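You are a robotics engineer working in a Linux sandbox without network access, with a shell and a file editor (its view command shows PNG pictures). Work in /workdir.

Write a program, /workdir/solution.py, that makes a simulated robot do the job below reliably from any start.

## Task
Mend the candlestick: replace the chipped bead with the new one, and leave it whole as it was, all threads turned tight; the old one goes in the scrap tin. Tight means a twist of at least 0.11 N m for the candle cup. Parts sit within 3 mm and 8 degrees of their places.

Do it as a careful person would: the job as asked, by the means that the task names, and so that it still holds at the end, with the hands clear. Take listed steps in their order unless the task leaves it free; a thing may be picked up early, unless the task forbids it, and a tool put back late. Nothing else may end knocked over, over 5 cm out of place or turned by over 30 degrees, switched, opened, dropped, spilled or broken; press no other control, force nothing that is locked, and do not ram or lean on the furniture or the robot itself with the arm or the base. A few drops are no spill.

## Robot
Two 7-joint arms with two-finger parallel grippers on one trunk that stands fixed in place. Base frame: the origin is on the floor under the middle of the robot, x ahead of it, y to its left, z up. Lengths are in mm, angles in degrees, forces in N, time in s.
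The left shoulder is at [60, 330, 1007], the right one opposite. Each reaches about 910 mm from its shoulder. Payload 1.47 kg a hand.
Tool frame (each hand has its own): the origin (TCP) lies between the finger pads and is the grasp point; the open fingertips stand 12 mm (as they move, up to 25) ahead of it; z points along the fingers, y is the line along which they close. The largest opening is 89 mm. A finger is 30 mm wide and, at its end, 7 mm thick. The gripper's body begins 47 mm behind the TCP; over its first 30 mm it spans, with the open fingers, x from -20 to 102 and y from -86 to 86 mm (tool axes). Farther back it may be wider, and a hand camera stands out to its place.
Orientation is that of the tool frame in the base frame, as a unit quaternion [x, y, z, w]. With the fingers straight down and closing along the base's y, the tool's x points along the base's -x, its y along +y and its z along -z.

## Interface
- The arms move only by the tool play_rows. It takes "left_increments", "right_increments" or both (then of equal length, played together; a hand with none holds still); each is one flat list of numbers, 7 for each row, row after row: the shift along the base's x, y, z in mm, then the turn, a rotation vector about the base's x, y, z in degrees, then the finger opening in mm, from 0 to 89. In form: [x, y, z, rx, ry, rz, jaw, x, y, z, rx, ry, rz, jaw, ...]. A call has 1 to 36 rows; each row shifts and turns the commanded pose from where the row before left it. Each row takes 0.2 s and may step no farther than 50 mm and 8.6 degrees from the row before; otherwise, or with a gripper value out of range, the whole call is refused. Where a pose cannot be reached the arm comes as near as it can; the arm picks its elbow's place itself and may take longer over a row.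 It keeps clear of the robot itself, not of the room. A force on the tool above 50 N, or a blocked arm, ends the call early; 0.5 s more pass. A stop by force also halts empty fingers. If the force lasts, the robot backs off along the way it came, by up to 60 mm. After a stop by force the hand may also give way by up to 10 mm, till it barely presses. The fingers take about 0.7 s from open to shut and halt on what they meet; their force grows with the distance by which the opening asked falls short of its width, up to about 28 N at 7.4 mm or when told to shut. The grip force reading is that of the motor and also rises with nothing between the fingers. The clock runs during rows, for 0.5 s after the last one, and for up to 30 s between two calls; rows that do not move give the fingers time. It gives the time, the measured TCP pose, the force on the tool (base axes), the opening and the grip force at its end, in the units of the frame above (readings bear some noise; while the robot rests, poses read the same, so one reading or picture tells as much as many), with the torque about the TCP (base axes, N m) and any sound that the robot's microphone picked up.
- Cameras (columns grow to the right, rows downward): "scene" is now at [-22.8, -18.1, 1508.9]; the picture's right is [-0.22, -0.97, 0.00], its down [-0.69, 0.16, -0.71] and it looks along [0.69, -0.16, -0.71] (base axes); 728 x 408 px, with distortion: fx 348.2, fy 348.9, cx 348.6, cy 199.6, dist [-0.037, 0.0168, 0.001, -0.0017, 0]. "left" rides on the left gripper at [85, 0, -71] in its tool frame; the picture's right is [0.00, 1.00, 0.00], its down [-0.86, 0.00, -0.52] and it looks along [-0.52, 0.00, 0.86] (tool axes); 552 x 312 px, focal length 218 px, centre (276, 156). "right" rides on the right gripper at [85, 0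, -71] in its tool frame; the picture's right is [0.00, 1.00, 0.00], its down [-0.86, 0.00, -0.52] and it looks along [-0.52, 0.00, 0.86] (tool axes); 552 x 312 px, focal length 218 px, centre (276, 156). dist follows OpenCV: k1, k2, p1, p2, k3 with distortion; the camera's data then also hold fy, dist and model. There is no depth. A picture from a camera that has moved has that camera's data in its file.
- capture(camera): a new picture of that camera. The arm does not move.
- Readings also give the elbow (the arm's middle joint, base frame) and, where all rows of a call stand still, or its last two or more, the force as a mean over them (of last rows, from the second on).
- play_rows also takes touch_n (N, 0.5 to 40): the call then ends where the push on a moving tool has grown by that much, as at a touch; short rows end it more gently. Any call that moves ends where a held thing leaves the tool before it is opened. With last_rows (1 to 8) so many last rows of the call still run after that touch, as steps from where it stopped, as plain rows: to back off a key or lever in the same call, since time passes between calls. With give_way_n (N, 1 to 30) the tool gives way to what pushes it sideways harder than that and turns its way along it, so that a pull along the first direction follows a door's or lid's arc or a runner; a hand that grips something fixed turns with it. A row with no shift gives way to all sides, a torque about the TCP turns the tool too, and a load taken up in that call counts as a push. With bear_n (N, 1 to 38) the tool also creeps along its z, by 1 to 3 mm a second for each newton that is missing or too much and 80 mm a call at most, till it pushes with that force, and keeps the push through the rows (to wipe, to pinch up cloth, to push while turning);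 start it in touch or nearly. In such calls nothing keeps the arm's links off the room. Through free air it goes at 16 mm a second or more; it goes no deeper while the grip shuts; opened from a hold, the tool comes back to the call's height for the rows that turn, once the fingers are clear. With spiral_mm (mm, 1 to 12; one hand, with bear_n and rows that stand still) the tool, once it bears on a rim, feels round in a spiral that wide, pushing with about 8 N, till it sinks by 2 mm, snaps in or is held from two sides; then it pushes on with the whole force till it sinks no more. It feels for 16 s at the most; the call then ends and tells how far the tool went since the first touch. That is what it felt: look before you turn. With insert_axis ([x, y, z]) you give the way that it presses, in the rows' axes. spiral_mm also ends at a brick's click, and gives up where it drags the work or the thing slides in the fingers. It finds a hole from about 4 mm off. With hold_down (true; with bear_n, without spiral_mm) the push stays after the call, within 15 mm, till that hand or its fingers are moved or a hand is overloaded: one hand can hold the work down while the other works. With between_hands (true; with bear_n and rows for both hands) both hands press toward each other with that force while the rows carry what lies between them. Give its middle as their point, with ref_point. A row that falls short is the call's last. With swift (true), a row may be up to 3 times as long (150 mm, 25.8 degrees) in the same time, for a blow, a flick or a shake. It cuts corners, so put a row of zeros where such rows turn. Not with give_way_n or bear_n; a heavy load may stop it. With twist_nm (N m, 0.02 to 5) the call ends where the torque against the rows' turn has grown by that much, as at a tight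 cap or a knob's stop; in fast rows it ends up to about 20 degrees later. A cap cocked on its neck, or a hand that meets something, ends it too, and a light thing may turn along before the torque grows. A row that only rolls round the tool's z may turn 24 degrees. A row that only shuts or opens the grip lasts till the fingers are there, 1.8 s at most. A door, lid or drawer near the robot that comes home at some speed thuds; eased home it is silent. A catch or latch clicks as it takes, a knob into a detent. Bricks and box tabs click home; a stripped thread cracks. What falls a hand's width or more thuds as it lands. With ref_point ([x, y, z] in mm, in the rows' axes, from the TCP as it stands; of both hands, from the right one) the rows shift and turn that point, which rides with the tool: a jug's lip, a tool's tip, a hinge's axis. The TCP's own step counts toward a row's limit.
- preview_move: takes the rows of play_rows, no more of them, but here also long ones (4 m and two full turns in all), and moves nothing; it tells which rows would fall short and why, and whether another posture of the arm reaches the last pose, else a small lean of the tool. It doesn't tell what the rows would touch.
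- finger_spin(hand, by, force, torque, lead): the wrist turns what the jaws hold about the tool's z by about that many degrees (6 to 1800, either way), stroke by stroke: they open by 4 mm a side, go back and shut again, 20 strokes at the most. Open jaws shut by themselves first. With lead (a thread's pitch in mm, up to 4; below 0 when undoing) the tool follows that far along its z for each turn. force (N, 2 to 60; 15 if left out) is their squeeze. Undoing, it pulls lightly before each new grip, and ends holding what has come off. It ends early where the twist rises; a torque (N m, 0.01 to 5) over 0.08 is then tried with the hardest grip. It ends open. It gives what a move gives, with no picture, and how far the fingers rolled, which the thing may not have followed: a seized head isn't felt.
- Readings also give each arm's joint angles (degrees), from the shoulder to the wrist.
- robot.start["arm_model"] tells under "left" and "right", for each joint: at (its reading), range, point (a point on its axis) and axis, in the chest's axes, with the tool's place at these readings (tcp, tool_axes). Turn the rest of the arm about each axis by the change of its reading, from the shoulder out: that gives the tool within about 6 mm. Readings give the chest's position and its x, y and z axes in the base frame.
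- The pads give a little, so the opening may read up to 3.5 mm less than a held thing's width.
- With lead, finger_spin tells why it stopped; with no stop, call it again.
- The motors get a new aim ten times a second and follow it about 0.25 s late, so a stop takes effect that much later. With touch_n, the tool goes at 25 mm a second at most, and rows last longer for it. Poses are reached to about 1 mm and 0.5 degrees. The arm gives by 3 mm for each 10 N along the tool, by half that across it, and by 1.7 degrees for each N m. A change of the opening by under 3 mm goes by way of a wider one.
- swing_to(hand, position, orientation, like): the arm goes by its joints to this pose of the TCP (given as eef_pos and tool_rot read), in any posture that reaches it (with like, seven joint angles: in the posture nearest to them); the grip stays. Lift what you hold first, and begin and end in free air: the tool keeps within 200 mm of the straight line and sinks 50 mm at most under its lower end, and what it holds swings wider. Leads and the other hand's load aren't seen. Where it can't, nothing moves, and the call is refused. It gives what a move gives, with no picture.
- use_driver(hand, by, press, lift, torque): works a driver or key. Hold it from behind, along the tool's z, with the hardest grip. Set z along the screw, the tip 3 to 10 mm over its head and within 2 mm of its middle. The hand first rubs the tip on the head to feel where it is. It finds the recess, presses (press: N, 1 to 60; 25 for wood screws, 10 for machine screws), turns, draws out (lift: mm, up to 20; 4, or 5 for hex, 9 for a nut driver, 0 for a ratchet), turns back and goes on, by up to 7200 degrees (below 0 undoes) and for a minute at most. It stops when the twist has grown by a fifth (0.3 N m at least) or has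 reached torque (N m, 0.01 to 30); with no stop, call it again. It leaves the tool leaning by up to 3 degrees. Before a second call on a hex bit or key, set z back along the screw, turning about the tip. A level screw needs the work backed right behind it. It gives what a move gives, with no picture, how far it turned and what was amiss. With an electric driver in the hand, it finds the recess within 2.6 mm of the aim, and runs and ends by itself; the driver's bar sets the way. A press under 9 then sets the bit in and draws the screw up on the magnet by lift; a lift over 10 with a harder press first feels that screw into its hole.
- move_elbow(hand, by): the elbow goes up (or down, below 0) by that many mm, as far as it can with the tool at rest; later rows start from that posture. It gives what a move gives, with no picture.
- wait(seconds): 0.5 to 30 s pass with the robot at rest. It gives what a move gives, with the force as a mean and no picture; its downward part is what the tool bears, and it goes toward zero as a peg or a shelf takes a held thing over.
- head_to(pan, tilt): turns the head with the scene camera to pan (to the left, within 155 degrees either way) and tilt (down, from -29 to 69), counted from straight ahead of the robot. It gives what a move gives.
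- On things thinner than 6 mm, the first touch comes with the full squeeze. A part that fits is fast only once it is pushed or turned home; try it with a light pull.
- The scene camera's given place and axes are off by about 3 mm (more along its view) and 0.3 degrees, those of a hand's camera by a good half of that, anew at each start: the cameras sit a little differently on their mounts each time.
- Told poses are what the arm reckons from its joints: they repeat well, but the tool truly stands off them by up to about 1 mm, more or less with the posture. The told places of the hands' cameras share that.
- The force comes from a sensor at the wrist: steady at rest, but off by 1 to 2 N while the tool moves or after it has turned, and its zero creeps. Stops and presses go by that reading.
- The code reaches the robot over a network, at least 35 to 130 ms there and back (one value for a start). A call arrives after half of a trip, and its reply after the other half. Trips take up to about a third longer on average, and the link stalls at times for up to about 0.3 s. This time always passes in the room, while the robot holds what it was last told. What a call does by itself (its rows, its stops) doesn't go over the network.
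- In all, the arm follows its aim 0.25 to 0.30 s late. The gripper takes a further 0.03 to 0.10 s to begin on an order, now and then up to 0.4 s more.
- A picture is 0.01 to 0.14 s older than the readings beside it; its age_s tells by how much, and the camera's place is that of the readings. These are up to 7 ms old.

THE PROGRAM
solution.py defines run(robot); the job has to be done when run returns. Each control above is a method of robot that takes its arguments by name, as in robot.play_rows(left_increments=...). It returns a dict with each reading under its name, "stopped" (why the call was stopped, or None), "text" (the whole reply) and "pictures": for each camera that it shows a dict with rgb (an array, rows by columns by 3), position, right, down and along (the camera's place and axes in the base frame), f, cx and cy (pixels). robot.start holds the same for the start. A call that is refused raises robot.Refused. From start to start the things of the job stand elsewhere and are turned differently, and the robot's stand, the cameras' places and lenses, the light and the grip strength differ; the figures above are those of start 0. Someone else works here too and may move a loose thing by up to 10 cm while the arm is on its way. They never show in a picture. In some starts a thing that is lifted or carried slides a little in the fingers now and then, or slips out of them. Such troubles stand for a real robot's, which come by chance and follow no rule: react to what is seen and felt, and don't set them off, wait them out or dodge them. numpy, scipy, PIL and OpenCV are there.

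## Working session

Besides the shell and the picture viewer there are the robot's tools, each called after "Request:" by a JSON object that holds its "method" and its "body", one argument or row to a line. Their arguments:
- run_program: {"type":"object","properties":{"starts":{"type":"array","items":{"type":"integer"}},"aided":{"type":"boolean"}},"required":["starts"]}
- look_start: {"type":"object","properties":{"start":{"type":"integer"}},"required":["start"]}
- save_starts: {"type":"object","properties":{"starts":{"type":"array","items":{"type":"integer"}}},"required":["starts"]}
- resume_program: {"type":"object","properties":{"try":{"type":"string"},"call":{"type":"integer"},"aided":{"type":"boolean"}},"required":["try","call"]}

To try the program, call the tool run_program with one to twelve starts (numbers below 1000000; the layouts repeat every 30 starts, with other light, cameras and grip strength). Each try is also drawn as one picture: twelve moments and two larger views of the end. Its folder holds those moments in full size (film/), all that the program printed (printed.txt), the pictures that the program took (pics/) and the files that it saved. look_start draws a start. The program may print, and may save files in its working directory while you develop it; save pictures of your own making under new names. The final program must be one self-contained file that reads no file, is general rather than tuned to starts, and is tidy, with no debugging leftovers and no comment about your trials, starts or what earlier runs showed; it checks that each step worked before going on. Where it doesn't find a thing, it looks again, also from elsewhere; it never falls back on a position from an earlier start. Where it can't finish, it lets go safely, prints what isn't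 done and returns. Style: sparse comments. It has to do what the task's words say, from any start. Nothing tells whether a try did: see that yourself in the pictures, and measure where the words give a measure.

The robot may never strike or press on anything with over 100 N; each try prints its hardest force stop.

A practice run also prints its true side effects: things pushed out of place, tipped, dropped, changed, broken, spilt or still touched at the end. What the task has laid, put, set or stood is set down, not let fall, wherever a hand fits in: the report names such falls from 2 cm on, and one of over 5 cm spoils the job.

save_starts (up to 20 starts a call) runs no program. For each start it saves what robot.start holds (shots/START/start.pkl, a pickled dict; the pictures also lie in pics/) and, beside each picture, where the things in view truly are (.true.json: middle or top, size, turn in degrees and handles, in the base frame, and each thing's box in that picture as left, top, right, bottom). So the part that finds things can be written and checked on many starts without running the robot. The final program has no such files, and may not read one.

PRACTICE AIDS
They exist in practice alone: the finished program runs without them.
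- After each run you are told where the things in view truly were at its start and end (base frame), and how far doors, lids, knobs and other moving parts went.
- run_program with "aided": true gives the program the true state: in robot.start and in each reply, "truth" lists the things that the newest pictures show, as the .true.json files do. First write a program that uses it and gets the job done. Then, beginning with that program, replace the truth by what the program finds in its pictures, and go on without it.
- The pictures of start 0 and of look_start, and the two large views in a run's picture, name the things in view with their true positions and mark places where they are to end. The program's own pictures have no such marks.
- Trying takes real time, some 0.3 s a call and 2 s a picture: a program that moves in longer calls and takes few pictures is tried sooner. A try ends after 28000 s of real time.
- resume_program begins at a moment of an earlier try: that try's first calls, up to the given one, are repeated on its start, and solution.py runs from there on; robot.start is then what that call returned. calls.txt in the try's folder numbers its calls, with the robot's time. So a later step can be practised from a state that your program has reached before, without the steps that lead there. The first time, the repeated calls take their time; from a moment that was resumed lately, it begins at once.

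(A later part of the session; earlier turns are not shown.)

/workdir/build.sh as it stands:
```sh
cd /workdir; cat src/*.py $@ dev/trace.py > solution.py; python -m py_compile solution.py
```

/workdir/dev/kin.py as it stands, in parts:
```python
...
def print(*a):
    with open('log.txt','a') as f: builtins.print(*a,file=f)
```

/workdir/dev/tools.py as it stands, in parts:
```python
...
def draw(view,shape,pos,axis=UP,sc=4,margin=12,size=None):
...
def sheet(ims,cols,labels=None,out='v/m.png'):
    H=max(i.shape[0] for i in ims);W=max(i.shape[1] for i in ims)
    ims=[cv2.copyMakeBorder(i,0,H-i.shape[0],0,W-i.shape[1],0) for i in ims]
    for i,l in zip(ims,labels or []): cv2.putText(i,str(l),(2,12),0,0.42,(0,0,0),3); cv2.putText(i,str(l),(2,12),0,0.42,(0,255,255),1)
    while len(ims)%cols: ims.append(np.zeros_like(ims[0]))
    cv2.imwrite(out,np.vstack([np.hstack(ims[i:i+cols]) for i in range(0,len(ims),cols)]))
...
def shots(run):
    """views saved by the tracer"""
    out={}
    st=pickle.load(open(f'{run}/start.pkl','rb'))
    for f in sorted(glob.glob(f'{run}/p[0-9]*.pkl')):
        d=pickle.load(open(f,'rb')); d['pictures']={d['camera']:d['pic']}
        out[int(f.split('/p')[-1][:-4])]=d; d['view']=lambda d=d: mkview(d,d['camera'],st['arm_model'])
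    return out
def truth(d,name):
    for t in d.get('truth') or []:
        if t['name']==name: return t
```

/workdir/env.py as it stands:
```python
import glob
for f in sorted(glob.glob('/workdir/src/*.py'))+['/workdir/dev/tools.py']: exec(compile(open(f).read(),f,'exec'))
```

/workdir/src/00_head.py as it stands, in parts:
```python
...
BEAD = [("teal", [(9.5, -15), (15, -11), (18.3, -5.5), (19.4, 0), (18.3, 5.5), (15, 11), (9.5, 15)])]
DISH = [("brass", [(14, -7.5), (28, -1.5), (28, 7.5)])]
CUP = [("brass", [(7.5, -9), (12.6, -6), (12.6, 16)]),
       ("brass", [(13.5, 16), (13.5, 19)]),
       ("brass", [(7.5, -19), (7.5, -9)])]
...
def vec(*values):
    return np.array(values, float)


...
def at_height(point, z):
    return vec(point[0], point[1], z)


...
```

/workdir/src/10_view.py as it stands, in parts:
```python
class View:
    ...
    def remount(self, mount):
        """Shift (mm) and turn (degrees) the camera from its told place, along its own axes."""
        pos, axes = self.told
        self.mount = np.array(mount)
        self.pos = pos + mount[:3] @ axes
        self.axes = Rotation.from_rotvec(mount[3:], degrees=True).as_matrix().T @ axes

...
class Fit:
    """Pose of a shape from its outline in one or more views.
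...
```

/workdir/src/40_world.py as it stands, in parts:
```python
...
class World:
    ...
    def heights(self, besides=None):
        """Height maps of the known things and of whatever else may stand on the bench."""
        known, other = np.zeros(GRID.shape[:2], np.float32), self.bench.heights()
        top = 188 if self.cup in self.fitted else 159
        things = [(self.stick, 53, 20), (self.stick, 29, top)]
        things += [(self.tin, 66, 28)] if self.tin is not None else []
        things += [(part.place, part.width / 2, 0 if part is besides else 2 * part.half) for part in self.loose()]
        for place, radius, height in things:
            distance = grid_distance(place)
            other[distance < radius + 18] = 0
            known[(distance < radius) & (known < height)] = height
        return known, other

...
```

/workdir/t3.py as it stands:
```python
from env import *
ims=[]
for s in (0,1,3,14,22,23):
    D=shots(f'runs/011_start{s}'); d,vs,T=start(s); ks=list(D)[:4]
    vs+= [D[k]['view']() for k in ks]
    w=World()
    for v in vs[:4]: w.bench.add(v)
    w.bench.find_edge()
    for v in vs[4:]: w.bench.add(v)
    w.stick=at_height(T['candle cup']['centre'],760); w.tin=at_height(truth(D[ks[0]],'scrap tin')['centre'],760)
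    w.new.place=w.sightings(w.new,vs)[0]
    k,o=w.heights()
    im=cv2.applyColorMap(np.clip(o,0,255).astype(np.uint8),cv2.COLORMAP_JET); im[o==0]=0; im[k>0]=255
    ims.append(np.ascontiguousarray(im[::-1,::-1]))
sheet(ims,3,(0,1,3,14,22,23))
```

View /workdir/v/m.png

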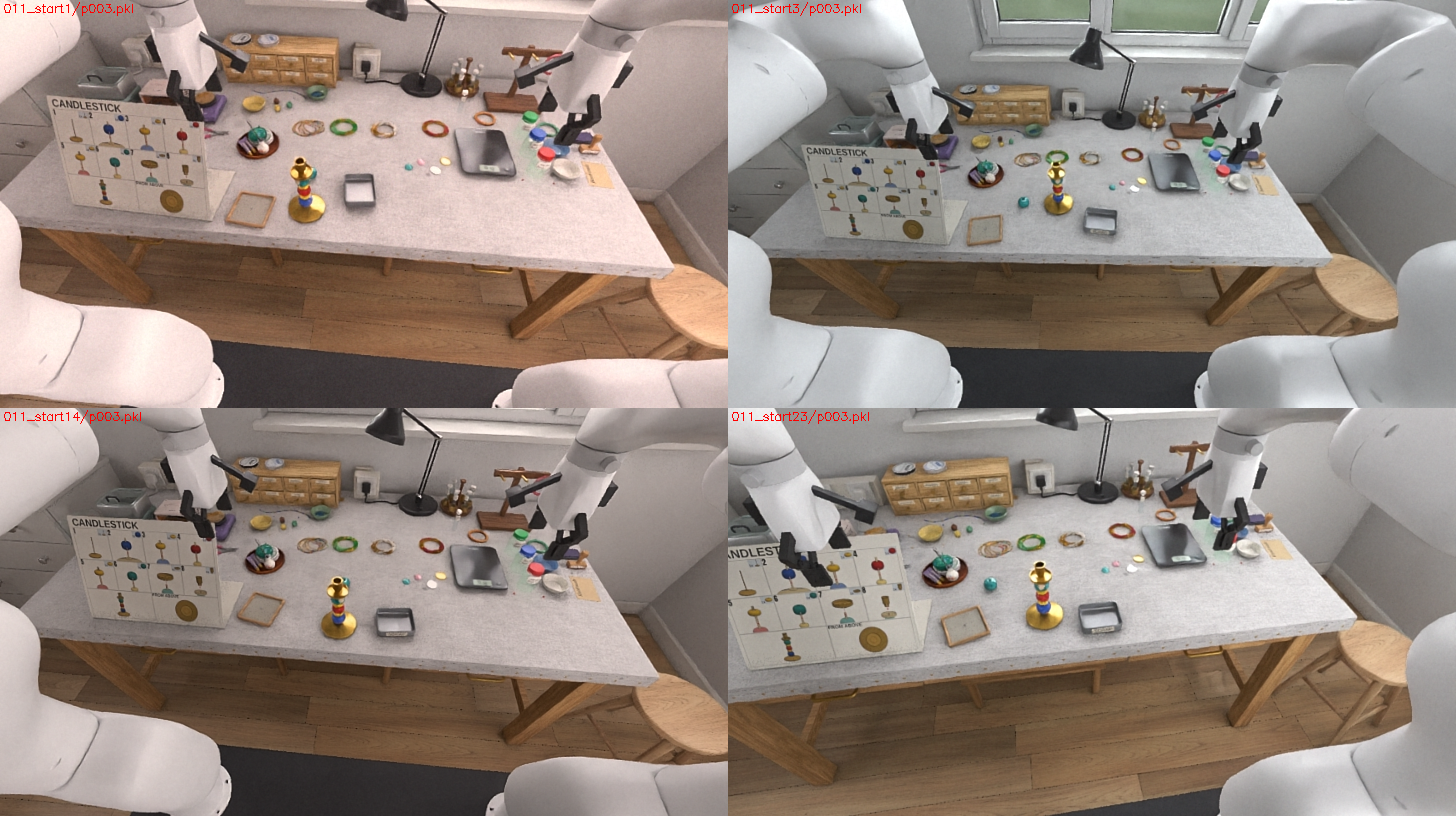

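```bash
cd /workdir && sed -i "s/w.tin=at_height(truth(D\[ks\[0\]\],'scrap tin')\['centre'\],760)/w.tin=find_tin(vs[3:4],grid_around(w.stick,400))[0]/" t3.py && python t3.py
```

```text
(no output)
```

View /workdir/v/m.png

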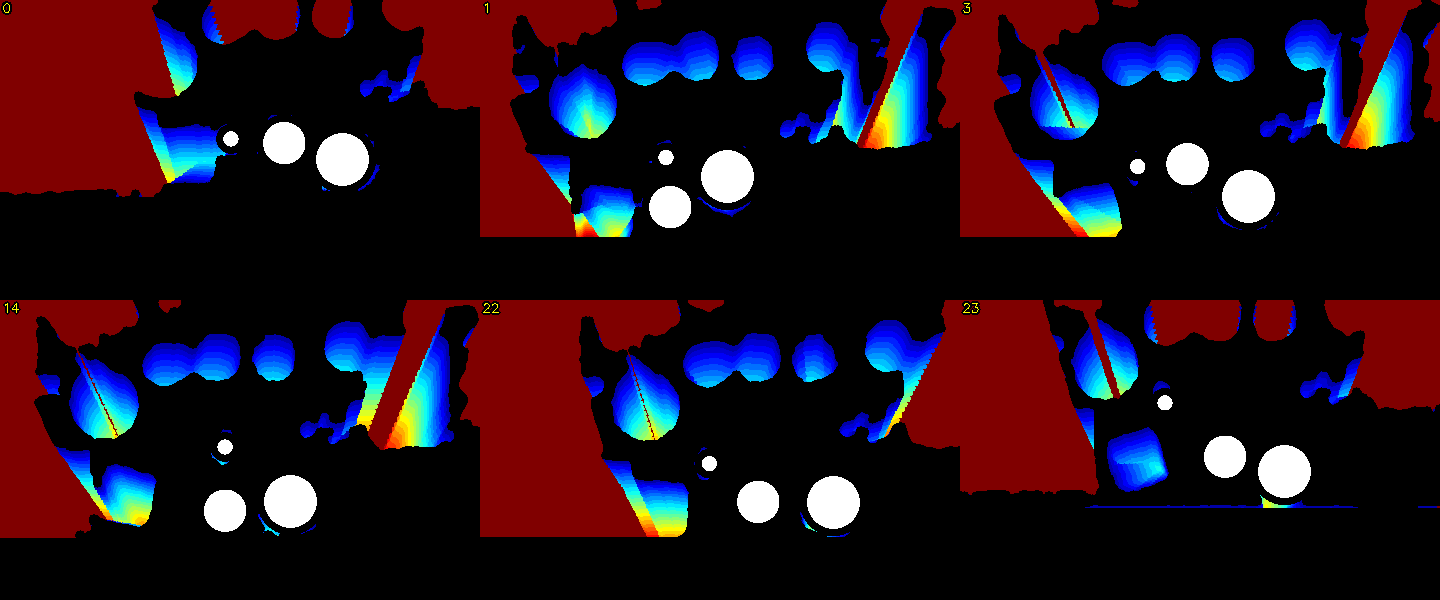

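```bash
cd /workdir && sed -i 's/other\[distance < radius + 18\] = 0/other[distance < radius + 22] = 0/; s/        return known, other$/        return known, cv2.morphologyEx(other, cv2.MORPH_OPEN, disc(2))/' src/40_world.py && sh build.sh
```

```text
(no output)
```

Request:
{"method": "run_program", "body": {
  "starts": [3,7,14,22],
  "aided": true
}}

```text
start 3: the program ran to its end; ended at 290 s after 176 calls; force stops 0; side effects: stick cup is still touched; picture: runs/012_start3/film.png
truly, at the start (base frame, mm): candlestick foot middle [638.0, 80.0, 839.0], turned -83.0 degrees; large blue bead middle [638.0, 80.0, 801.0], turned -83.0 degrees; large yellow bead middle [638.0, 80.0, 823.0], turned -83.0 degrees; large red bead middle [638.0, 80.0, 843.0], turned -83.0 degrees; large yellow bead middle [638.0, 80.0, 863.0], turned -83.0 degrees; new bead middle [632.0, 205.0, 775.0], turned 72.0 degrees; brass drip dish middle [638.0, 80.0, 907.0], turned -83.0 degrees; candle cup middle [638.0, 80.0, 929.0], turned -83.0 degrees; chipped bead middle [638.0, 80.0, 885.0], turned -83.0 degrees; stick scrap top [552.0, -68.0, 764.0], turned -96.0 degrees; scrap tin middle [552.0, -68.0, 774.0], turned -96.0 degrees
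truly, at the end (base frame, mm): candlestick foot middle [637.0, 81.0, 840.0], turned -83.0 degrees; large blue bead middle [637.0, 81.0, 801.0], turned -83.0 degrees; large yellow bead middle [637.0, 81.0, 823.0], turned -83.0 degrees; large red bead middle [637.0, 81.0, 843.0], turned -83.0 degrees; large yellow bead middle [637.0, 81.0, 863.0], turned -83.0 degrees; new bead middle [637.0, 81.0, 885.0], turned -25.0 degrees; brass drip dish middle [636.0, 81.0, 908.0], turned -83.0 degrees; candle cup middle [636.0, 81.0, 935.0], turned 167.0 degrees; chipped bead middle [552.0, -69.0, 779.0], turned -96.0 degrees; stick scrap top [552.0, -68.0, 764.0], turned -96.0 degrees; scrap tin middle [552.0, -68.0, 774.0], turned -96.0 degrees; polished cabochon stone middle [725.0, -120.0, 765.0], turned -90.0 degrees; spare bead tray middle [515.0, 317.0, 766.0], turned -80.0 degrees; polished cabochon stone middle [750.0, -160.0, 765.0], turned -90.0 degrees; green and gold bead strand middle [903.0, 103.0, 764.0]; small flowered vase middle [749.0, 353.0, 789.0], turned -150.0 degrees
truly, parts that move: tape measure rewind button slides from 0 (shut) to 1 (open) mm: -0 at the start, -0 to -0 on the way, -0 at the end; packing drawer slides from 0 (shut) to 320 (open) mm: 0 at the start, 0 to 0 on the way, 0 at the end
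Not done: the candle cup does not go onto the rod

start 7: the program ran to its end; ended at 37 s after 25 calls; force stops 0; side effects: stick cup is still touched; picture: runs/012_start7/film.png
truly, at the start (base frame, mm): candlestick foot middle [543.0, 32.0, 839.0], turned -70.0 degrees; large blue bead middle [543.0, 32.0, 801.0], turned -70.0 degrees; large yellow bead middle [543.0, 32.0, 823.0], turned -70.0 degrees; large red bead middle [543.0, 32.0, 843.0], turned -70.0 degrees; large yellow bead middle [543.0, 32.0, 863.0], turned -70.0 degrees; new bead middle [536.0, 162.0, 775.0], turned -104.0 degrees; brass drip dish middle [543.0, 32.0, 907.0], turned -70.0 degrees; candle cup middle [543.0, 32.0, 929.0], turned -70.0 degrees; chipped bead middle [543.0, 32.0, 885.0], turned -70.0 degrees; stick scrap top [520.0, -124.0, 764.0], turned -69.0 degrees; scrap tin middle [520.0, -124.0, 774.0], turned -69.0 degrees; spare bead tray middle [473.0, 274.0, 766.0], turned -71.0 degrees
truly, at the end (base frame, mm): candlestick foot middle [541.0, 31.0, 840.0], turned -70.0 degrees; large blue bead middle [541.0, 32.0, 801.0], turned -70.0 degrees; large yellow bead middle [541.0, 31.0, 823.0], turned -70.0 degrees; large red bead middle [541.0, 31.0, 843.0], turned -70.0 degrees; large yellow bead middle [541.0, 31.0, 863.0], turned -70.0 degrees; new bead middle [536.0, 162.0, 775.0], turned -104.0 degrees; brass drip dish middle [542.0, 31.0, 908.0], turned -70.0 degrees; candle cup middle [542.0, 31.0, 930.0], turned -131.0 degrees; chipped bead middle [542.0, 31.0, 885.0], turned -70.0 degrees; stick scrap top [520.0, -124.0, 764.0], turned -69.0 degrees; scrap tin middle [520.0, -124.0, 774.0], turned -69.0 degrees; polished cabochon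 stone middle [675.0, -170.0, 765.0], turned -90.0 degrees; spare bead tray middle [473.0, 274.0, 766.0], turned -71.0 degrees; polished cabochon stone middle [700.0, -210.0, 765.0], turned -90.0 degrees; small flowered vase middle [699.0, 303.0, 789.0], turned -150.0 degrees; green and gold bead strand middle [853.0, 53.0, 764.0]
truly, parts that move: tape measure rewind button slides from 0 (shut) to 1 (open) mm: -0 at the start, -0 to -0 on the way, -0 at the end
Not done: the candle cup sticks on the rod

start 14: the program ran to its end; ended at 288 s after 171 calls; force stops 0; side effects: stick cup is still touched; picture: runs/012_start14/film.png
truly, at the start (base frame, mm): candlestick foot middle [522.0, 86.0, 839.0], turned -57.0 degrees; large blue bead middle [522.0, 86.0, 801.0], turned -57.0 degrees; large yellow bead middle [522.0, 86.0, 823.0], turned -57.0 degrees; large red bead middle [522.0, 86.0, 843.0], turned -57.0 degrees; large yellow bead middle [522.0, 86.0, 863.0], turned -57.0 degrees; new bead middle [685.0, 87.0, 775.0], turned 60.0 degrees; brass drip dish middle [522.0, 86.0, 907.0], turned -57.0 degrees; candle cup middle [522.0, 86.0, 929.0], turned -57.0 degrees; chipped bead middle [522.0, 86.0, 885.0], turned -57.0 degrees; stick scrap top [541.0, -80.0, 764.0], turned -84.0 degrees; scrap tin middle [541.0, -80.0, 774.0], turned -84.0 degrees; spare bead tray middle [560.0, 331.0, 766.0], turned -103.0 degrees
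truly, at the end (base frame, mm): candlestick foot middle [522.0, 87.0, 839.0], turned -57.0 degrees; large blue bead middle [522.0, 87.0, 801.0], turned -57.0 degrees; large yellow bead middle [523.0, 87.0, 823.0], turned -57.0 degrees; large red bead middle [523.0, 87.0, 843.0], turned -57.0 degrees; large yellow bead middle [523.0, 87.0, 863.0], turned -57.0 degrees; new bead middle [523.0, 87.0, 885.0], turned -13.0 degrees; brass drip dish middle [523.0, 88.0, 907.0], turned -84.0 degrees; candle cup middle [523.0, 87.0, 935.0], turned -177.0 degrees; chipped bead middle [541.0, -78.0, 779.0], turned -69.0 degrees; stick scrap top [541.0, -80.0, 764.0], turned -84.0 degrees; scrap tin middle [541.0, -80.0, 774.0], turned -84.0 degrees; spare bead tray middle [560.0, 331.0, 766.0], turned -103.0 degrees; polished cabochon stone middle [725.0, -120.0, 765.0], turned -90.0 degrees; polished cabochon stone middle [750.0, -160.0, 765.0], turned -90.0 degrees; small flowered vase middle [749.0, 353.0, 789.0], turned -150.0 degrees; round medallion blank middle [720.0, -205.0, 762.0], turned -90.0 degrees
truly, parts that move: kitchen scale tare button slides from 0 (shut) to 2 (open) mm: -0 at the start, -0 to -0 on the way, -0 at the end; tape measure rewind button slides from 0 (shut) to 1 (open) mm: -0 at the start, -0 to -0 on the way, -0 at the end; packing drawer slides from 0 (shut) to 320 (open) mm: 0 at the start, 0 to 0 on the way, 0 at the end
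Not done: the candle cup does not go onto the rod

start 22: the program ran to its end; ended at 113 s after 66 calls; force stops 0; side effects: stick cup is still touched; picture: runs/012_start22/film.png
truly, at the start (base frame, mm): candlestick foot middle [544.0, -47.0, 839.0], turned -83.0 degrees; large blue bead middle [544.0, -47.0, 801.0], turned -83.0 degrees; large yellow bead middle [544.0, -47.0, 823.0], turned -83.0 degrees; large red bead middle [544.0, -47.0, 843.0], turned -83.0 degrees; large yellow bead middle [544.0, -47.0, 863.0], turned -83.0 degrees; new bead middle [641.0, 77.0, 775.0], turned 157.0 degrees; brass drip dish middle [544.0, -47.0, 907.0], turned -83.0 degrees; candle cup middle [544.0, -47.0, 929.0], turned -83.0 degrees; chipped bead middle [544.0, -47.0, 885.0], turned -83.0 degrees; stick scrap top [539.0, -230.0, 764.0], turned -101.0 degrees; scrap tin middle [539.0, -230.0, 774.0], turned -101.0 degrees; spare bead tray middle [529.0, 197.0, 766.0], turned -93.0 degrees
truly, at the end (base frame, mm): candlestick foot middle [544.0, -47.0, 840.0], turned -83.0 degrees; large blue bead middle [543.0, -48.0, 801.0], turned -83.0 degrees; large yellow bead middle [544.0, -48.0, 823.0], turned -83.0 degrees; large red bead middle [544.0, -47.0, 843.0], turned -83.0 degrees; large yellow bead middle [544.0, -47.0, 863.0], turned -83.0 degrees; new bead middle [641.0, 77.0, 775.0], turned 157.0 degrees; brass drip dish middle [544.0, -47.0, 907.0], turned -83.0 degrees; candle cup middle [544.0, -47.0, 935.0], turned -141.0 degrees; chipped bead middle [544.0, -47.0, 885.0], turned -83.0 degrees; stick scrap top [539.0, -230.0, 764.0], turned -101.0 degrees; scrap tin middle [539.0, -230.0, 774.0], turned -101.0 degrees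; spare bead tray middle [529.0, 197.0, 766.0], turned -93.0 degrees; candlestick leaflet middle [553.0, 486.0, 893.0], turned -91.0 degrees; polished cabochon stone middle [725.0, -270.0, 765.0], turned -90.0 degrees; long beading needle middle [752.0, 213.0, 827.0], turned -152.0 degrees; long beading needle middle [751.0, 214.0, 826.0], turned -153.0 degrees
Not done: the candle cup sticks on the rod
```

```bash
cd /workdir; tail -22 runs/012_start7/log.txt | cut -c1-230; echo; tail -26 runs/012_start22/log.txt | cut -c1-200
```

```text
10 20.1 play_ l n4 d[-1.1 2.6 0.3 -30. ] j89 -> [541.8 30.9 976.2] [178.2 0.2 0.1] F[-0.3 0.0 0.0] T0.0 w88.8
11 20.1 captu left
   fit 1 Fit([541.6  30.8 760. ] ax[  0.   0. 100.] s0.96) 
< reach_stick view cpu 0.2
12 22.5 play_ l n7 d[-0.2 -0.1 -31.2 0. ] j50 touch=5 -> [541.1 30.6 943.1] [178.1 0.1 0.1] F[0.0 -0.3 -0.2] T-0.01 w50.0
13 23.3 play_ l n1 d[0.5 0.2 1.9 0. ] j50 -> [542.0 30.7 945.9] [178.1 0.2 0.1] F[-0.1 -0.1 -0.2] T-0.01 w50.0
> grip_cup -150 929.00
14 24.4 play_ l n2 d[-0.4 0.1 -0.9 0.1] j50 -> [541.8 30.7 945.1] [178.1 0.2 0.1] F[0.0 0.1 0.1] T-0.01 w50.0
15 25.6 play_ l n1 d[0. 0. 0. 0.] j0 -> [542.1 31.5 945.0] [178.2 0.1 0.1] F[-1.3 2.3 0.4] T-0.02 w26.5 <foot 543 31 839 -70 0> <dish 543 31 907 -70 0> <cup 543 31 929 -70 0> <old 543 31 885 -70 0>
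16 29.1 play_ l n14 d[ 0. 0. 0.8 300. ] j0 -> [542.2 31.8 946.0] [118.5 0.1 -0.1] F[3.9 1.7 1.1] T-0.01 w26.5 <dish 542 31 907 -69 0> <cup 542 31 930 -129 0> <old 542 31 885 -69 0>
> threaded
17 30.1 play_ l n2 d[0. 0. 0. 0.] j0 -> [542.2 31.8 946.0] [118.5 0.1 0.1] F[4.1 1.7 0.8] T0.0 w26.5
18 31.1 play_ l n2 d[0. 0. 2. 0.] j0 -> [542.0 31.7 946.0] [118.5 0.1 -0.1] F[4.2 1.1 -0.5] T0.0 w26.5 <foot 542 31 839 -70 0> <dish 542 31 908 -69 0>
19 32.2 play_ l n2 d[0. 0. 0. 0.] j0 -> [542.0 31.7 946.0] [118.5 0.1 -0.1] F[4.2 1.1 -0.6] T-0.01 w26.5 <cup 542 31 930 -130 0>
< threaded False cpu 0.0
20 32.2 captu left
21 33.6 play_ l n4 d[0. 0. 16. 0.] j0 touch=6 -> [540.8 30.1 945.6] [118.2 0.1 0.1] F[-1.7 -1.6 -0.2] T0.02 w26.5 !TOUCH 3 <foot 541 30 839 -70 0> <dish 541 30 907 -70 0> <cup 541 30 930 -131 0> <old 541 30 885 -70 0>
22 35.1 play_ l n9 d[0. 0. 16.4 0. ] j0 touch=6 -> [541.3 31.7 945.9] [118.2 0.1 0.1] F[-3.1 0.9 0.0] T0.0 w26.5 !TOUCH 4 <foot 541 32 840 -70 0> <dish 542 31 908 -70 0> <cup 542 31 930 -131 0> <old 541 31 885 -70 0>
< take_off RAISED Trouble('the candle cup sticks on the rod')
23 36.7 wait <foot 541 31 840 -70 0> <old 542 31 885 -70 0>
24 36.7 captu scene
25 36.7 captu left

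> grip_cup -150 933.17
48 85.7 play_ r n14 d[ -0.1 0.3 -2.2 -300. ] j37 -> [544.6 -48.0 950.4] [-119.8 -0. -0.2] F[0.4 0.2 -0.2] T0.01 w36.5
49 86.7 play_ r n1 d[0. 0. 0. 0.] j0 -> [544.3 -47.6 950.6] [-119.7 -0. -0.2] F[0.0 -0.2 -0.6] T-0.01 w26.7 <cup 544 -47 933 -22 0>
50 90.2 play_ r n14 d[ 0. 0. 0.8 300. ] j0 -> [544.0 -47.5 951.4] [-179.8 0. -0.1] F[-0.2 -1.2 -0.8] T0.01 w26.7 <cup 544 -47 934 -83 0>
> threaded
51 92.0 play_ r n2 d[0. 0. 0. 0.] j0 -> [544.0 -47.5 951.4] [-179.8 0. -0.1] F[0.6 -0.9 -3.3] T0.0 w26.7
52 93.1 play_ r n2 d[0. 0. 2. 0.] j0 -> [543.9 -47.5 951.4] [-179.8 0. -0.1] F[1.0 -0.2 -8.3] T-0.01 w26.7
53 94.1 play_ r n2 d[0. 0. 0. 0.] j0 -> [544.0 -47.5 951.4] [-179.8 0. -0.1] F[0.1 -0.5 -9.6] T-0.01 w26.7 <cup 544 -47 934 -82 0>
< threaded True cpu 0.0
54 96.8 play_ r n1 d[0. 0. 0. 0.] j37 -> [543.7 -47.4 950.1] [-179.8 0. -0.1] F[0.3 -1.3 -0.3] T0.0 w36.5
> grip_cup -150 934.00
55 100.3 play_ r n14 d[ 0.2 0.2 -0.1 -300. ] j37 -> [544.2 -48.6 953.6] [-119.9 0. -0.3] F[-0.2 -0.1 -0.8] T0.0 w36.5
56 101.3 play_ r n1 d[0. 0. 0. 0.] j0 -> [544.5 -47.4 954.2] [-119.7 0.1 -0.2] F[0.0 -0.8 0.1] T-0.02 w26.7
57 104.8 play_ r n14 d[ 0. 0. 0.8 300. ] j0 -> [544.8 -47.3 955.1] [-179.5 -0.1 -0.2] F[1.4 -0.3 -3.2] T0.01 w26.7 <cup 544 -47 935 -142 0>
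> threaded
58 105.8 play_ r n2 d[0. 0. 0. 0.] j0 -> [544.8 -47.3 955.1] [-179.7 -0.1 -0.2] F[1.4 -0.1 -3.3] T0.01 w26.7
59 106.9 play_ r n2 d[0. 0. 2. 0.] j0 -> [544.5 -47.5 955.1] [-179.8 0. -0.2] F[2.5 0.1 -5.2] T-0.01 w26.7
60 107.9 play_ r n2 d[0. 0. 0. 0.] j0 -> [544.4 -47.4 955.1] [-179.8 0.1 -0.3] F[2.6 -0.2 -5.2] T-0.03 w26.7
< threaded False cpu 0.0
61 107.9 captu right
62 109.4 play_ r n2 d[0. 0. 6.9 0. ] j0 touch=6 -> [543.9 -48.2 954.9] [-179.8 -0.3 -0.1] F[-1.5 -1.4 -4.4] T0.01 w26.4 !TOUCH 2 <foot 543 -48 839 -83 0> <dish 543 -48 907 -83 0> <cup 543 -48 935 -141
63 110.8 play_ r n4 d[0. 0. 7.1 0. ] j0 touch=6 -> [544.1 -48.1 954.9] [-179.8 -0.3 -0.1] F[-1.9 -1.5 -0.3] T-0.01 w26.4 !TOUCH 4
< take_off RAISED Trouble('the candle cup sticks on the rod')
64 112.4 wait <foot 544 -47 840 -83 0> <dish 544 -47 907 -83 0> <cup 544 -47 935 -141 0> <old 544 -47 885 -83 0>
65 112.4 captu scene
66 112.4 captu right
```

```bash
cd /workdir && awk '/> slip_on new/{f=1} f' runs/012_start3/log.txt | grep -v "^> respot\|^< respot\|captu\|^> travel" | cut -c1-330
```

```text
> slip_on new bead
> take new bead
> pick new bead
> choose_grasp new bead
< choose_grasp [left Pose([632.4 204.4 787. ] 75 0)] cpu 0.1
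> close_in left new bead Pose([632.4 204.4 787. ] 75 0)
114 191.5 play_ l n15 d[76.8 272.6 -1.3 111. ] j62 -> [631.8 205.3 973.4] [74.8 0.3 0.1] F[0.3 -0.6 1.0] T0.0 w61.5
   fit 1 Fit([632.  206.4 775. ] ax[  0.   0. 100.] s1.00) 
   fit 1 Fit([632.  206.3 775. ] ax[  0.   0. 100.] s1.00) 
116 193.2 play_ l n4 d[ 0.2 1. -141.4 0.2] j62 -> [631.9 205.9 832.6] [75. -0.4 -0. ] F[0.3 -0.4 0.9] T0.0 w62.1
   fit 1 Fit([631.9 206.4 775. ] ax[  0.   0. 100.] s0.67) 
   fit 2 Fit([632.4 208.4 779.4] ax[  0.   0. 100.] s0.99) 
118 195.9 play_ l n9 d[ 0.5 2.5 -41.2 0. ] j62 touch=5 -> [632.8 208.9 790.5] [75. -0.4 -0. ] F[0.2 0.0 0.3] T0.01 w61.5
   fit 1 Fit([633.3 209.9 779.4] ax[  0.   0. 100.] s0.72) 
   fit 3 Fit([632.6 208.3 779.1] ax[  0.   0. 100.] s0.84) 
< close_in True cpu 0.6
120 197.4 play_ l n1 d[0. 0. 0. 0.] j0 -> [632.9 208.8 790.8] [75. -0.4 -0. ] F[0.1 -0.2 0.1] T0.0 w38.3 <new 632 205 775 72 1>
< pick left cpu 0.7
> find_rod new bead 0 5
> reach_stick 0
121 202.0 play_ l n20 d[ 4.1 -127.9 184.2 -98.4] j0 -> [637.2 80.9 975.6] [-23.4 0. 0.1] F[-0.2 0.7 -1.3] T-0.01 w38.3 <new 635 81 960 -26 1>
   fit 1 Fit([636.8  80.8 760. ] ax[  0.   0. 100.] s1.00) 
< reach_stick view cpu 0.2
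123 203.4 play_ l n3 d[ 0.2 -0.3 -25.9 -0. ] j0 -> [637.9 81.2 948.9] [-23.2 0.1 0.1] F[-0.3 0.8 -1.3] T0.01 w38.3 <new 635 81 933 -26 1>
124 204.3 play_ l n1 d[-0.3 -0.4 0.5 0. ] j0 -> [636.7 81.0 949.6] [-23.3 0.1 0.1] F[-0.3 0.6 -1.6] T0.0 w38.3 <new 634 81 934 -26 1>
125 205.1 play_ l n1 d[0.4 -0.2 0.1 0. ] j0 -> [638.0 79.9 949.6] [-23.3 0.1 0.1] F[-0.4 0.6 -1.5] T0.0 w38.3 <new 635 80 934 -26 1>
126 205.9 play_ l n1 d[-0.4 0.4 0.1 0. ] j0 -> [636.9 81.4 950.2] [-23.3 0.1 0.1] F[-0.4 0.7 -1.7] T-0.01 w38.3 <new 634 81 935 -26 1>
128 207.5 play_ l n13 d[ 0. 0. -12.5 0. ] j0 touch=3.0 -> [637.1 81.2 949.3] [-23.3 0.1 0.1] F[0.0 0.0 0.2] T0.0 w38.3 !TOUCH 4 <new 634 81 934 -26 1>
129 208.8 play_ l n12 d[ 0. 0. -11.6 0. ] j0 touch=3.0 -> [637.1 81.2 949.3] [-23.3 0.1 0.1] F[0.0 0.0 0.4] T-0.01 w38.3 !TOUCH 4
130 219.3 play_ l n2 d[0. 0. 0. 0.] j0 bear_=4 spira=4 -> [640.4 80.6 900.4] [-23.3 0.5 -0.2] F[0.1 0.3 0.8] T0.0 w38.3 !the left tool went since the first touch: [3.5 -0.6 -48.7] stopped in row 2 (left hand): it sank and bears again or is held from two sides; the commanded pose is now the measured one <new 638 81 885 -25 1>
131 220.2 play_ l n1 d[0. 0. 0.3 0. ] j0 touch=3.0 -> [640.5 80.6 900.5] [-23.2 0.5 -0.2] F[0.0 0.0 0.2] T0.0 w38.3
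132 221.5 play_ l n7 d[0. 0. -9.8 0. ] j0 touch=3.0 -> [640.7 80.5 900.5] [-23.2 0.5 -0.2] F[0.0 0.2 0.4] T0.0 w38.3 !TOUCH 4
133 222.8 play_ l n7 d[0. 0. -9.8 0. ] j0 touch=3.0 -> [640.9 80.5 900.5] [-23.2 0.5 -0.2] F[-0.3 0.2 0.7] T0.0 w38.3 !TOUCH 4
134 223.8 play_ l n1 d[0. 0. 0. 0.] j52 -> [640.9 80.5 900.4] [-23.2 0.5 -0.2] F[0.0 0.0 -0.1] T0.0 w52.5 <new 638 80 885 -25 0>
> slip_on drip dish
> take drip dish
> pick drip dish
> choose_grasp drip dish
< choose_grasp [left Pose([706.  260.2 783.5] 255 0)] cpu 0.1
> close_in left drip dish Pose([706.  260.2 783.5] 255 0)
136 227.7 play_ l n14 d[65.1 179.7 74.6 -81.8] j79 -> [705.2 260.0 975.2] [-105.3 0. 0. ] F[0.5 -1.7 2.0] T0.01 w79.5
   fit 1 Fit([704.7 258.6 767.5] ax[  0.   0. 100.] s0.94) 
   fit 1 Fit([704.6 258.7 767.5] ax[  0.   0. 100.] s0.94) 
138 229.5 play_ l n5 d[ -0.6 -1.3 -146.7 0.3] j79 -> [705.0 258.5 828.9] [-104.7 0.1 0.1] F[0.7 -1.4 2.3] T0.02 w79.5
   fit 1 Fit([704.4 259.4 767.5] ax[  0.   0. 100.] s0.89) 
   fit 2 Fit([704.8 260.5 764.6] ax[  0.   0. 100.] s0.93) 
140 232.3 play_ l n10 d[-0.2 2. -48.3 0. ] j79 touch=5 -> [704.8 260.4 780.4] [-104.7 0.2 -0. ] F[-0.1 0.0 0.0] T0.01 w79.5
   fit 1 Fit([705.9 262.2 764.6] ax[  0.   0. 100.] s0.76) 
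   fit 3 Fit([705.  260.1 767. ] ax[  0.   0. 100.] s0.87) 
< close_in True cpu 0.6
142 234.4 play_ l n1 d[0. 0. 0. 0.] j0 -> [704.9 260.1 781.5] [-104.7 0.2 -0. ] F[0.0 0.2 2.4] T0.0 w55.7 <dish 705 259 768 -165 0>
< pick left cpu 0.7
> find_rod drip dish 0 5
> reach_stick 0
143 238.4 play_ l n17 d[-68.1 -179.3 193.5 81.4] j0 -> [636.5 81.4 973.3] [-23.3 -0.2 0.2] F[-0.7 1.8 -3.1] T0.0 w55.7 <dish 637 80 959 -83 0>
   fit 1 Fit([636.7  80.3 760. ] ax[  0.   0. 100.] s0.97) 
< reach_stick view cpu 0.2
145 239.8 play_ l n3 d[ 0.2 -1. -28.3 0. ] j0 -> [637.2 80.7 945.2] [-23.4 -0.3 0.2] F[-0.8 1.5 -3.1] T-0.01 w55.7 <dish 638 79 931 -83 0>
146 240.7 play_ l n1 d[-0.3 -0.2 -0.1 0. ] j0 -> [637.1 80.5 945.2] [-23.4 -0.2 0.2] F[-0.8 1.6 -3.4] T0.0 w55.7 <dish 637 79 931 -83 0>
148 243.6 play_ l n13 d[ 0. 0. -12.2 0. ] j0 touch=3.0 -> [637.2 80.5 937.9] [-23.5 0.4 0. ] F[0.0 0.3 -1.0] T0.0 w55.7 !TOUCH 11 <dish 637 79 924 -83 0>
149 245.0 play_ l n5 d[0. 0. -4.9 0. ] j0 touch=3.0 -> [637.0 80.5 937.5] [-23.5 0.2 -0. ] F[0.9 0.8 -1.8] T0.0 w55.7 !TOUCH 4 <dish 637 79 923 -83 0>
150 250.3 play_ l n2 d[0. 0. 0. 0.] j0 bear_=4 spira=4 -> [636.9 81.0 921.4] [-23.5 0.2 -0. ] F[0.1 0.0 0.6] T-0.01 w55.7 !the left tool went since the first touch: [-0.3 0.6 -6.0] stopped in row 2 (left hand): it sank and bears again or is held from two sides; the commanded pose is now the measured one <dish 637 80 907 -83 0>
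151 251.3 play_ l n2 d[0. 0. 4.6 0. ] j0 touch=3.0 -> [636.5 81.2 925.1] [-23.5 0.2 -0. ] F[0.1 0.2 -1.1] T0.0 w55.7 <dish 637 80 911 -83 0>
152 253.2 play_ l n7 d[0. 0. -9.1 0. ] j0 touch=3.0 -> [637.4 81.2 921.5] [-23.5 0.2 -0. ] F[-0.2 0.1 0.7] T0.01 w55.7 !TOUCH 7 <dish 638 80 907 -83 0>
153 254.6 play_ l n4 d[0. 0. -5.5 0. ] j0 touch=3.0 -> [637.5 81.2 921.5] [-23.5 0.2 -0. ] F[-0.2 0.3 0.6] T0.0 w55.7 !TOUCH 4
154 255.6 play_ l n1 d[0. 0. 0. 0.] j70 -> [637.5 81.2 921.4] [-23.5 0.2 -0. ] F[-0.1 0.1 -0.1] T-0.01 w69.6 <dish 637 80 907 -83 0>
> screw_on
> take candle cup
> pick candle cup
> choose_grasp candle cup
< choose_grasp [left Pose([719.7 185.2 795. ] 345 0)] cpu 0.1
> close_in left candle cup Pose([719.7 185.2 795. ] 345 0)
156 257.7 play_ l n6 d[82.2 104. 53.6 8.5] j50 -> [719.2 184.7 975.3] [-14.9 -0. -0.2] F[-0.2 -0.3 0.1] T0.0 w50.8 <dish 638 81 907 -83 0>
   fit 1 Fit([719.7 185.1 779. ] ax[  0.   0. 100.] s0.96) 
   fit 1 Fit([719.7 185.1 779. ] ax[  0.   0. 100.] s0.96) 
158 259.3 play_ l n4 d[ 0.5 0.4 -135.3 -0.1] j50 -> [720.4 185.8 840.4] [-14.9 0. 0. ] F[0.0 0.3 0.3] T0.0 w50.8
   fit 1 Fit([719.2 184.8 779. ] ax[  0.   0. 100.] s0.94) 
   fit 2 Fit([720.6 184.5 781. ] ax[  0.   0. 100.] s0.97) 
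160 262.1 play_ l n9 d[ 0.2 -1.3 -43.4 0. ] j50 touch=5 -> [719.7 185.2 796.1] [-14.9 0.1 -0. ] F[-0.1 -0.1 0.1] T-0.01 w50.8
   fit 1 Fit([720.6 184.5 781. ] ax[  0.   0. 100.] s1.00) 
   fit 3 Fit([720.7 184.5 781.1] ax[  0.   0. 100.] s0.98) 
162 263.3 play_ l n1 d[0.6 -0.4 0. 0. ] j50 -> [720.9 184.1 796.7] [-14.9 0. 0. ] F[0.0 -0.2 -0.1] T0.0 w50.8
< close_in True cpu 0.8
163 264.5 play_ l n1 d[0. 0. 0. 0.] j0 -> [721.0 184.1 796.7] [-14.9 0. 0. ] F[0.1 -0.2 0.1] T0.0 w26.7 <cup 719 183 779 21 0>
< pick left cpu 0.9
> find_rod candle cup 150 1.50
> reach_stick 150
164 269.9 play_ l n24 d[-84.3 -103.8 178.3 141.5] j0 -> [636.7 80.6 975.2] [126.3 0.1 0.1] F[1.2 -2.0 2.3] T0.01 w26.7 <cup 637 78 958 162 0>
   fit 1 Fit([637.2  81.  760. ] ax[  0.   0. 100.] s0.93) 
< reach_stick view cpu 0.2
166 271.4 play_ l n2 d[ 0.3 0.7 -17.6 -0. ] j0 -> [636.5 80.8 957.2] [126.5 0. 0.3] F[1.1 -2.2 2.7] T0.03 w26.4 <cup 638 78 940 165 0>
167 272.2 play_ l n1 d[0.3 0.3 0.2 0. ] j0 -> [637.6 80.6 957.7] [126.6 -0.2 0.2] F[1.0 -2.2 2.5] T0.01 w26.4
168 273.1 play_ l n1 d[-0.4 0.4 -0.1 0. ] j0 -> [636.5 81.7 957.6] [126.6 -0.2 0.2] F[1.2 -2.3 2.6] T0.01 w26.4 <cup 637 79 940 165 0>
169 273.9 play_ l n1 d[0.3 -0.2 -0. 0. ] j0 -> [637.7 80.4 957.3] [126.6 -0.2 0.2] F[1.1 -2.2 2.5] T0.01 w26.4 <cup 638 78 940 165 0>
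171 275.8 play_ l n12 d[ 0. 0. -11.7 0. ] j0 touch=3.0 -> [637.7 80.7 955.3] [126.6 -0.2 0.2] F[0.2 -0.2 0.3] T-0.01 w26.4 !TOUCH 6 <cup 638 78 938 165 0>
172 277.1 play_ l n10 d[0. 0. -9.7 0. ] j0 touch=3.0 -> [637.7 80.7 955.3] [126.6 -0.2 0.2] F[0.0 -0.1 0.3] T0.0 w26.4 !TOUCH 4
173 288.6 play_ l n2 d[0. 0. 0. 0.] j0 bear_=4 spira=4 -> [635.0 83.5 952.2] [126. 0.7 -0.4] F[3.0 -1.2 1.0] T-0.03 w26.4 !the left tool went since the first touch: [-2.7 2.9 -2.8] stopped in row 2 (left hand): it sank and bears again or is held from two sides; the commanded pose is now the measured one <foot 637 81 840 -83 1> <
< find_rod RAISED Trouble('the candle cup does not go onto the rod')
< screw_on RAISED Trouble('the candle cup does not go onto the rod')
174 290.2 wait
```

```bash
cd /workdir && for s in 3 7 14 22; do grep "fit [0-9] Fit(\[[0-9. -]* 760" runs/012_start$s/log.txt | cut -c1-110 | sed 's/ax.*100.\]//' | tr '\n' ';' | sed 's/  */ /g; s/ 760. \]//g; s/Fit(\[//g'; echo; done; cat > t1.py <<'E'
from env import *
D=shots('runs/012_start3'); ims=[];lab=[]
import re
m=eval([l for l in open('runs/012_start3/log.txt') if 'fit 3' in l][0].split(') ')[1])
for ks,S,z,n in (((115,117,119),BEAD,775,'new bead'),((137,139,141),DISH,767.5,'brass drip dish'),((157,159,161),CUP,779,'candle cup')):
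    for k in ks:
        v=D[k]['view'](); v.remount(vec(*m)); c=at_height(truth(D[k],n)['centre'],z)
        f=Fit([v],S,c); print(n,c,f.pos,f.score)
        ims.append(draw(v,S,f.pos,size=330)); lab.append(k)
sheet(ims,3,lab)
E
python t1.py
```

```text
 fit 1 636.9 81. s0.96) ; fit 3 637.5 81.1 s0.90) [-0.66, 0.03, -2.0, -0.12, 0.14, 0.1]; fit 1 637.6 81.3 s0.91) ; fit 1 636.8 81. s1.00) ; fit 1 637. 80.9 s0.96) ; fit 1 636.8 80.8 s1.00) ; fit 1 636.7 80.3 s0.97) ; fit 1 637.2 81. s0.93) ;
 fit 1 542.5 28.2 s0.96) ; fit 3 541.7 30.7 s0.84) [-0.95, -1.11, -4.93, -0.02, -0.03, -0.0]; fit 1 541.6 30.8 s0.96) ;
 fit 1 520.5 86.9 s0.95) ; fit 3 522. 87.5 s0.79) [0.47, 0.3, -3.7, -0.05, 0.13, 0.07]; fit 1 521.6 87.7 s0.96) ; fit 1 521.3 87.5 s1.00) ; fit 1 521.8 88.1 s0.98) ; fit 1 521.9 87.9 s1.00) ; fit 1 522. 87.7 s0.97) ; fit 1 521.7 87.6 s0.80) ;
 fit 1 544.5 -47.7 s0.93) ; fit 3 543.5 -47.2 s0.69) [-0.56, 0.74, -3.73, -0.02, 0.05, 0.04]; fit 1 543.9 -47.2 s0.83) ;
new bead [632. 205. 775.] [632.03 206.36 775.  ] 1.0
new bead [632. 205. 775.] [631.91 206.35 775.  ] 0.660243669379609
new bead [632. 205. 775.] [632.41 206.93 775.  ] 0.6773658297648923
brass drip dish [706.  259.  767.5] [704.67 258.66 767.5 ] 0.9450156685843901
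brass drip dish [706.  259.  767.5] [704.46 259.38 767.5 ] 0.8972328167343218
brass drip dish [706.  259.  767.5] [705.09 259.99 767.5 ] 1.0
candle cup [720. 184. 779.] [719.72 185.16 779.  ] 0.9629850689383397
candle cup [720. 184. 779.] [719.26 184.77 779.  ] 0.9442776812875999
candle cup [720. 184. 779.] [718.6  185.04 779.  ] 0.8884030134147957
```

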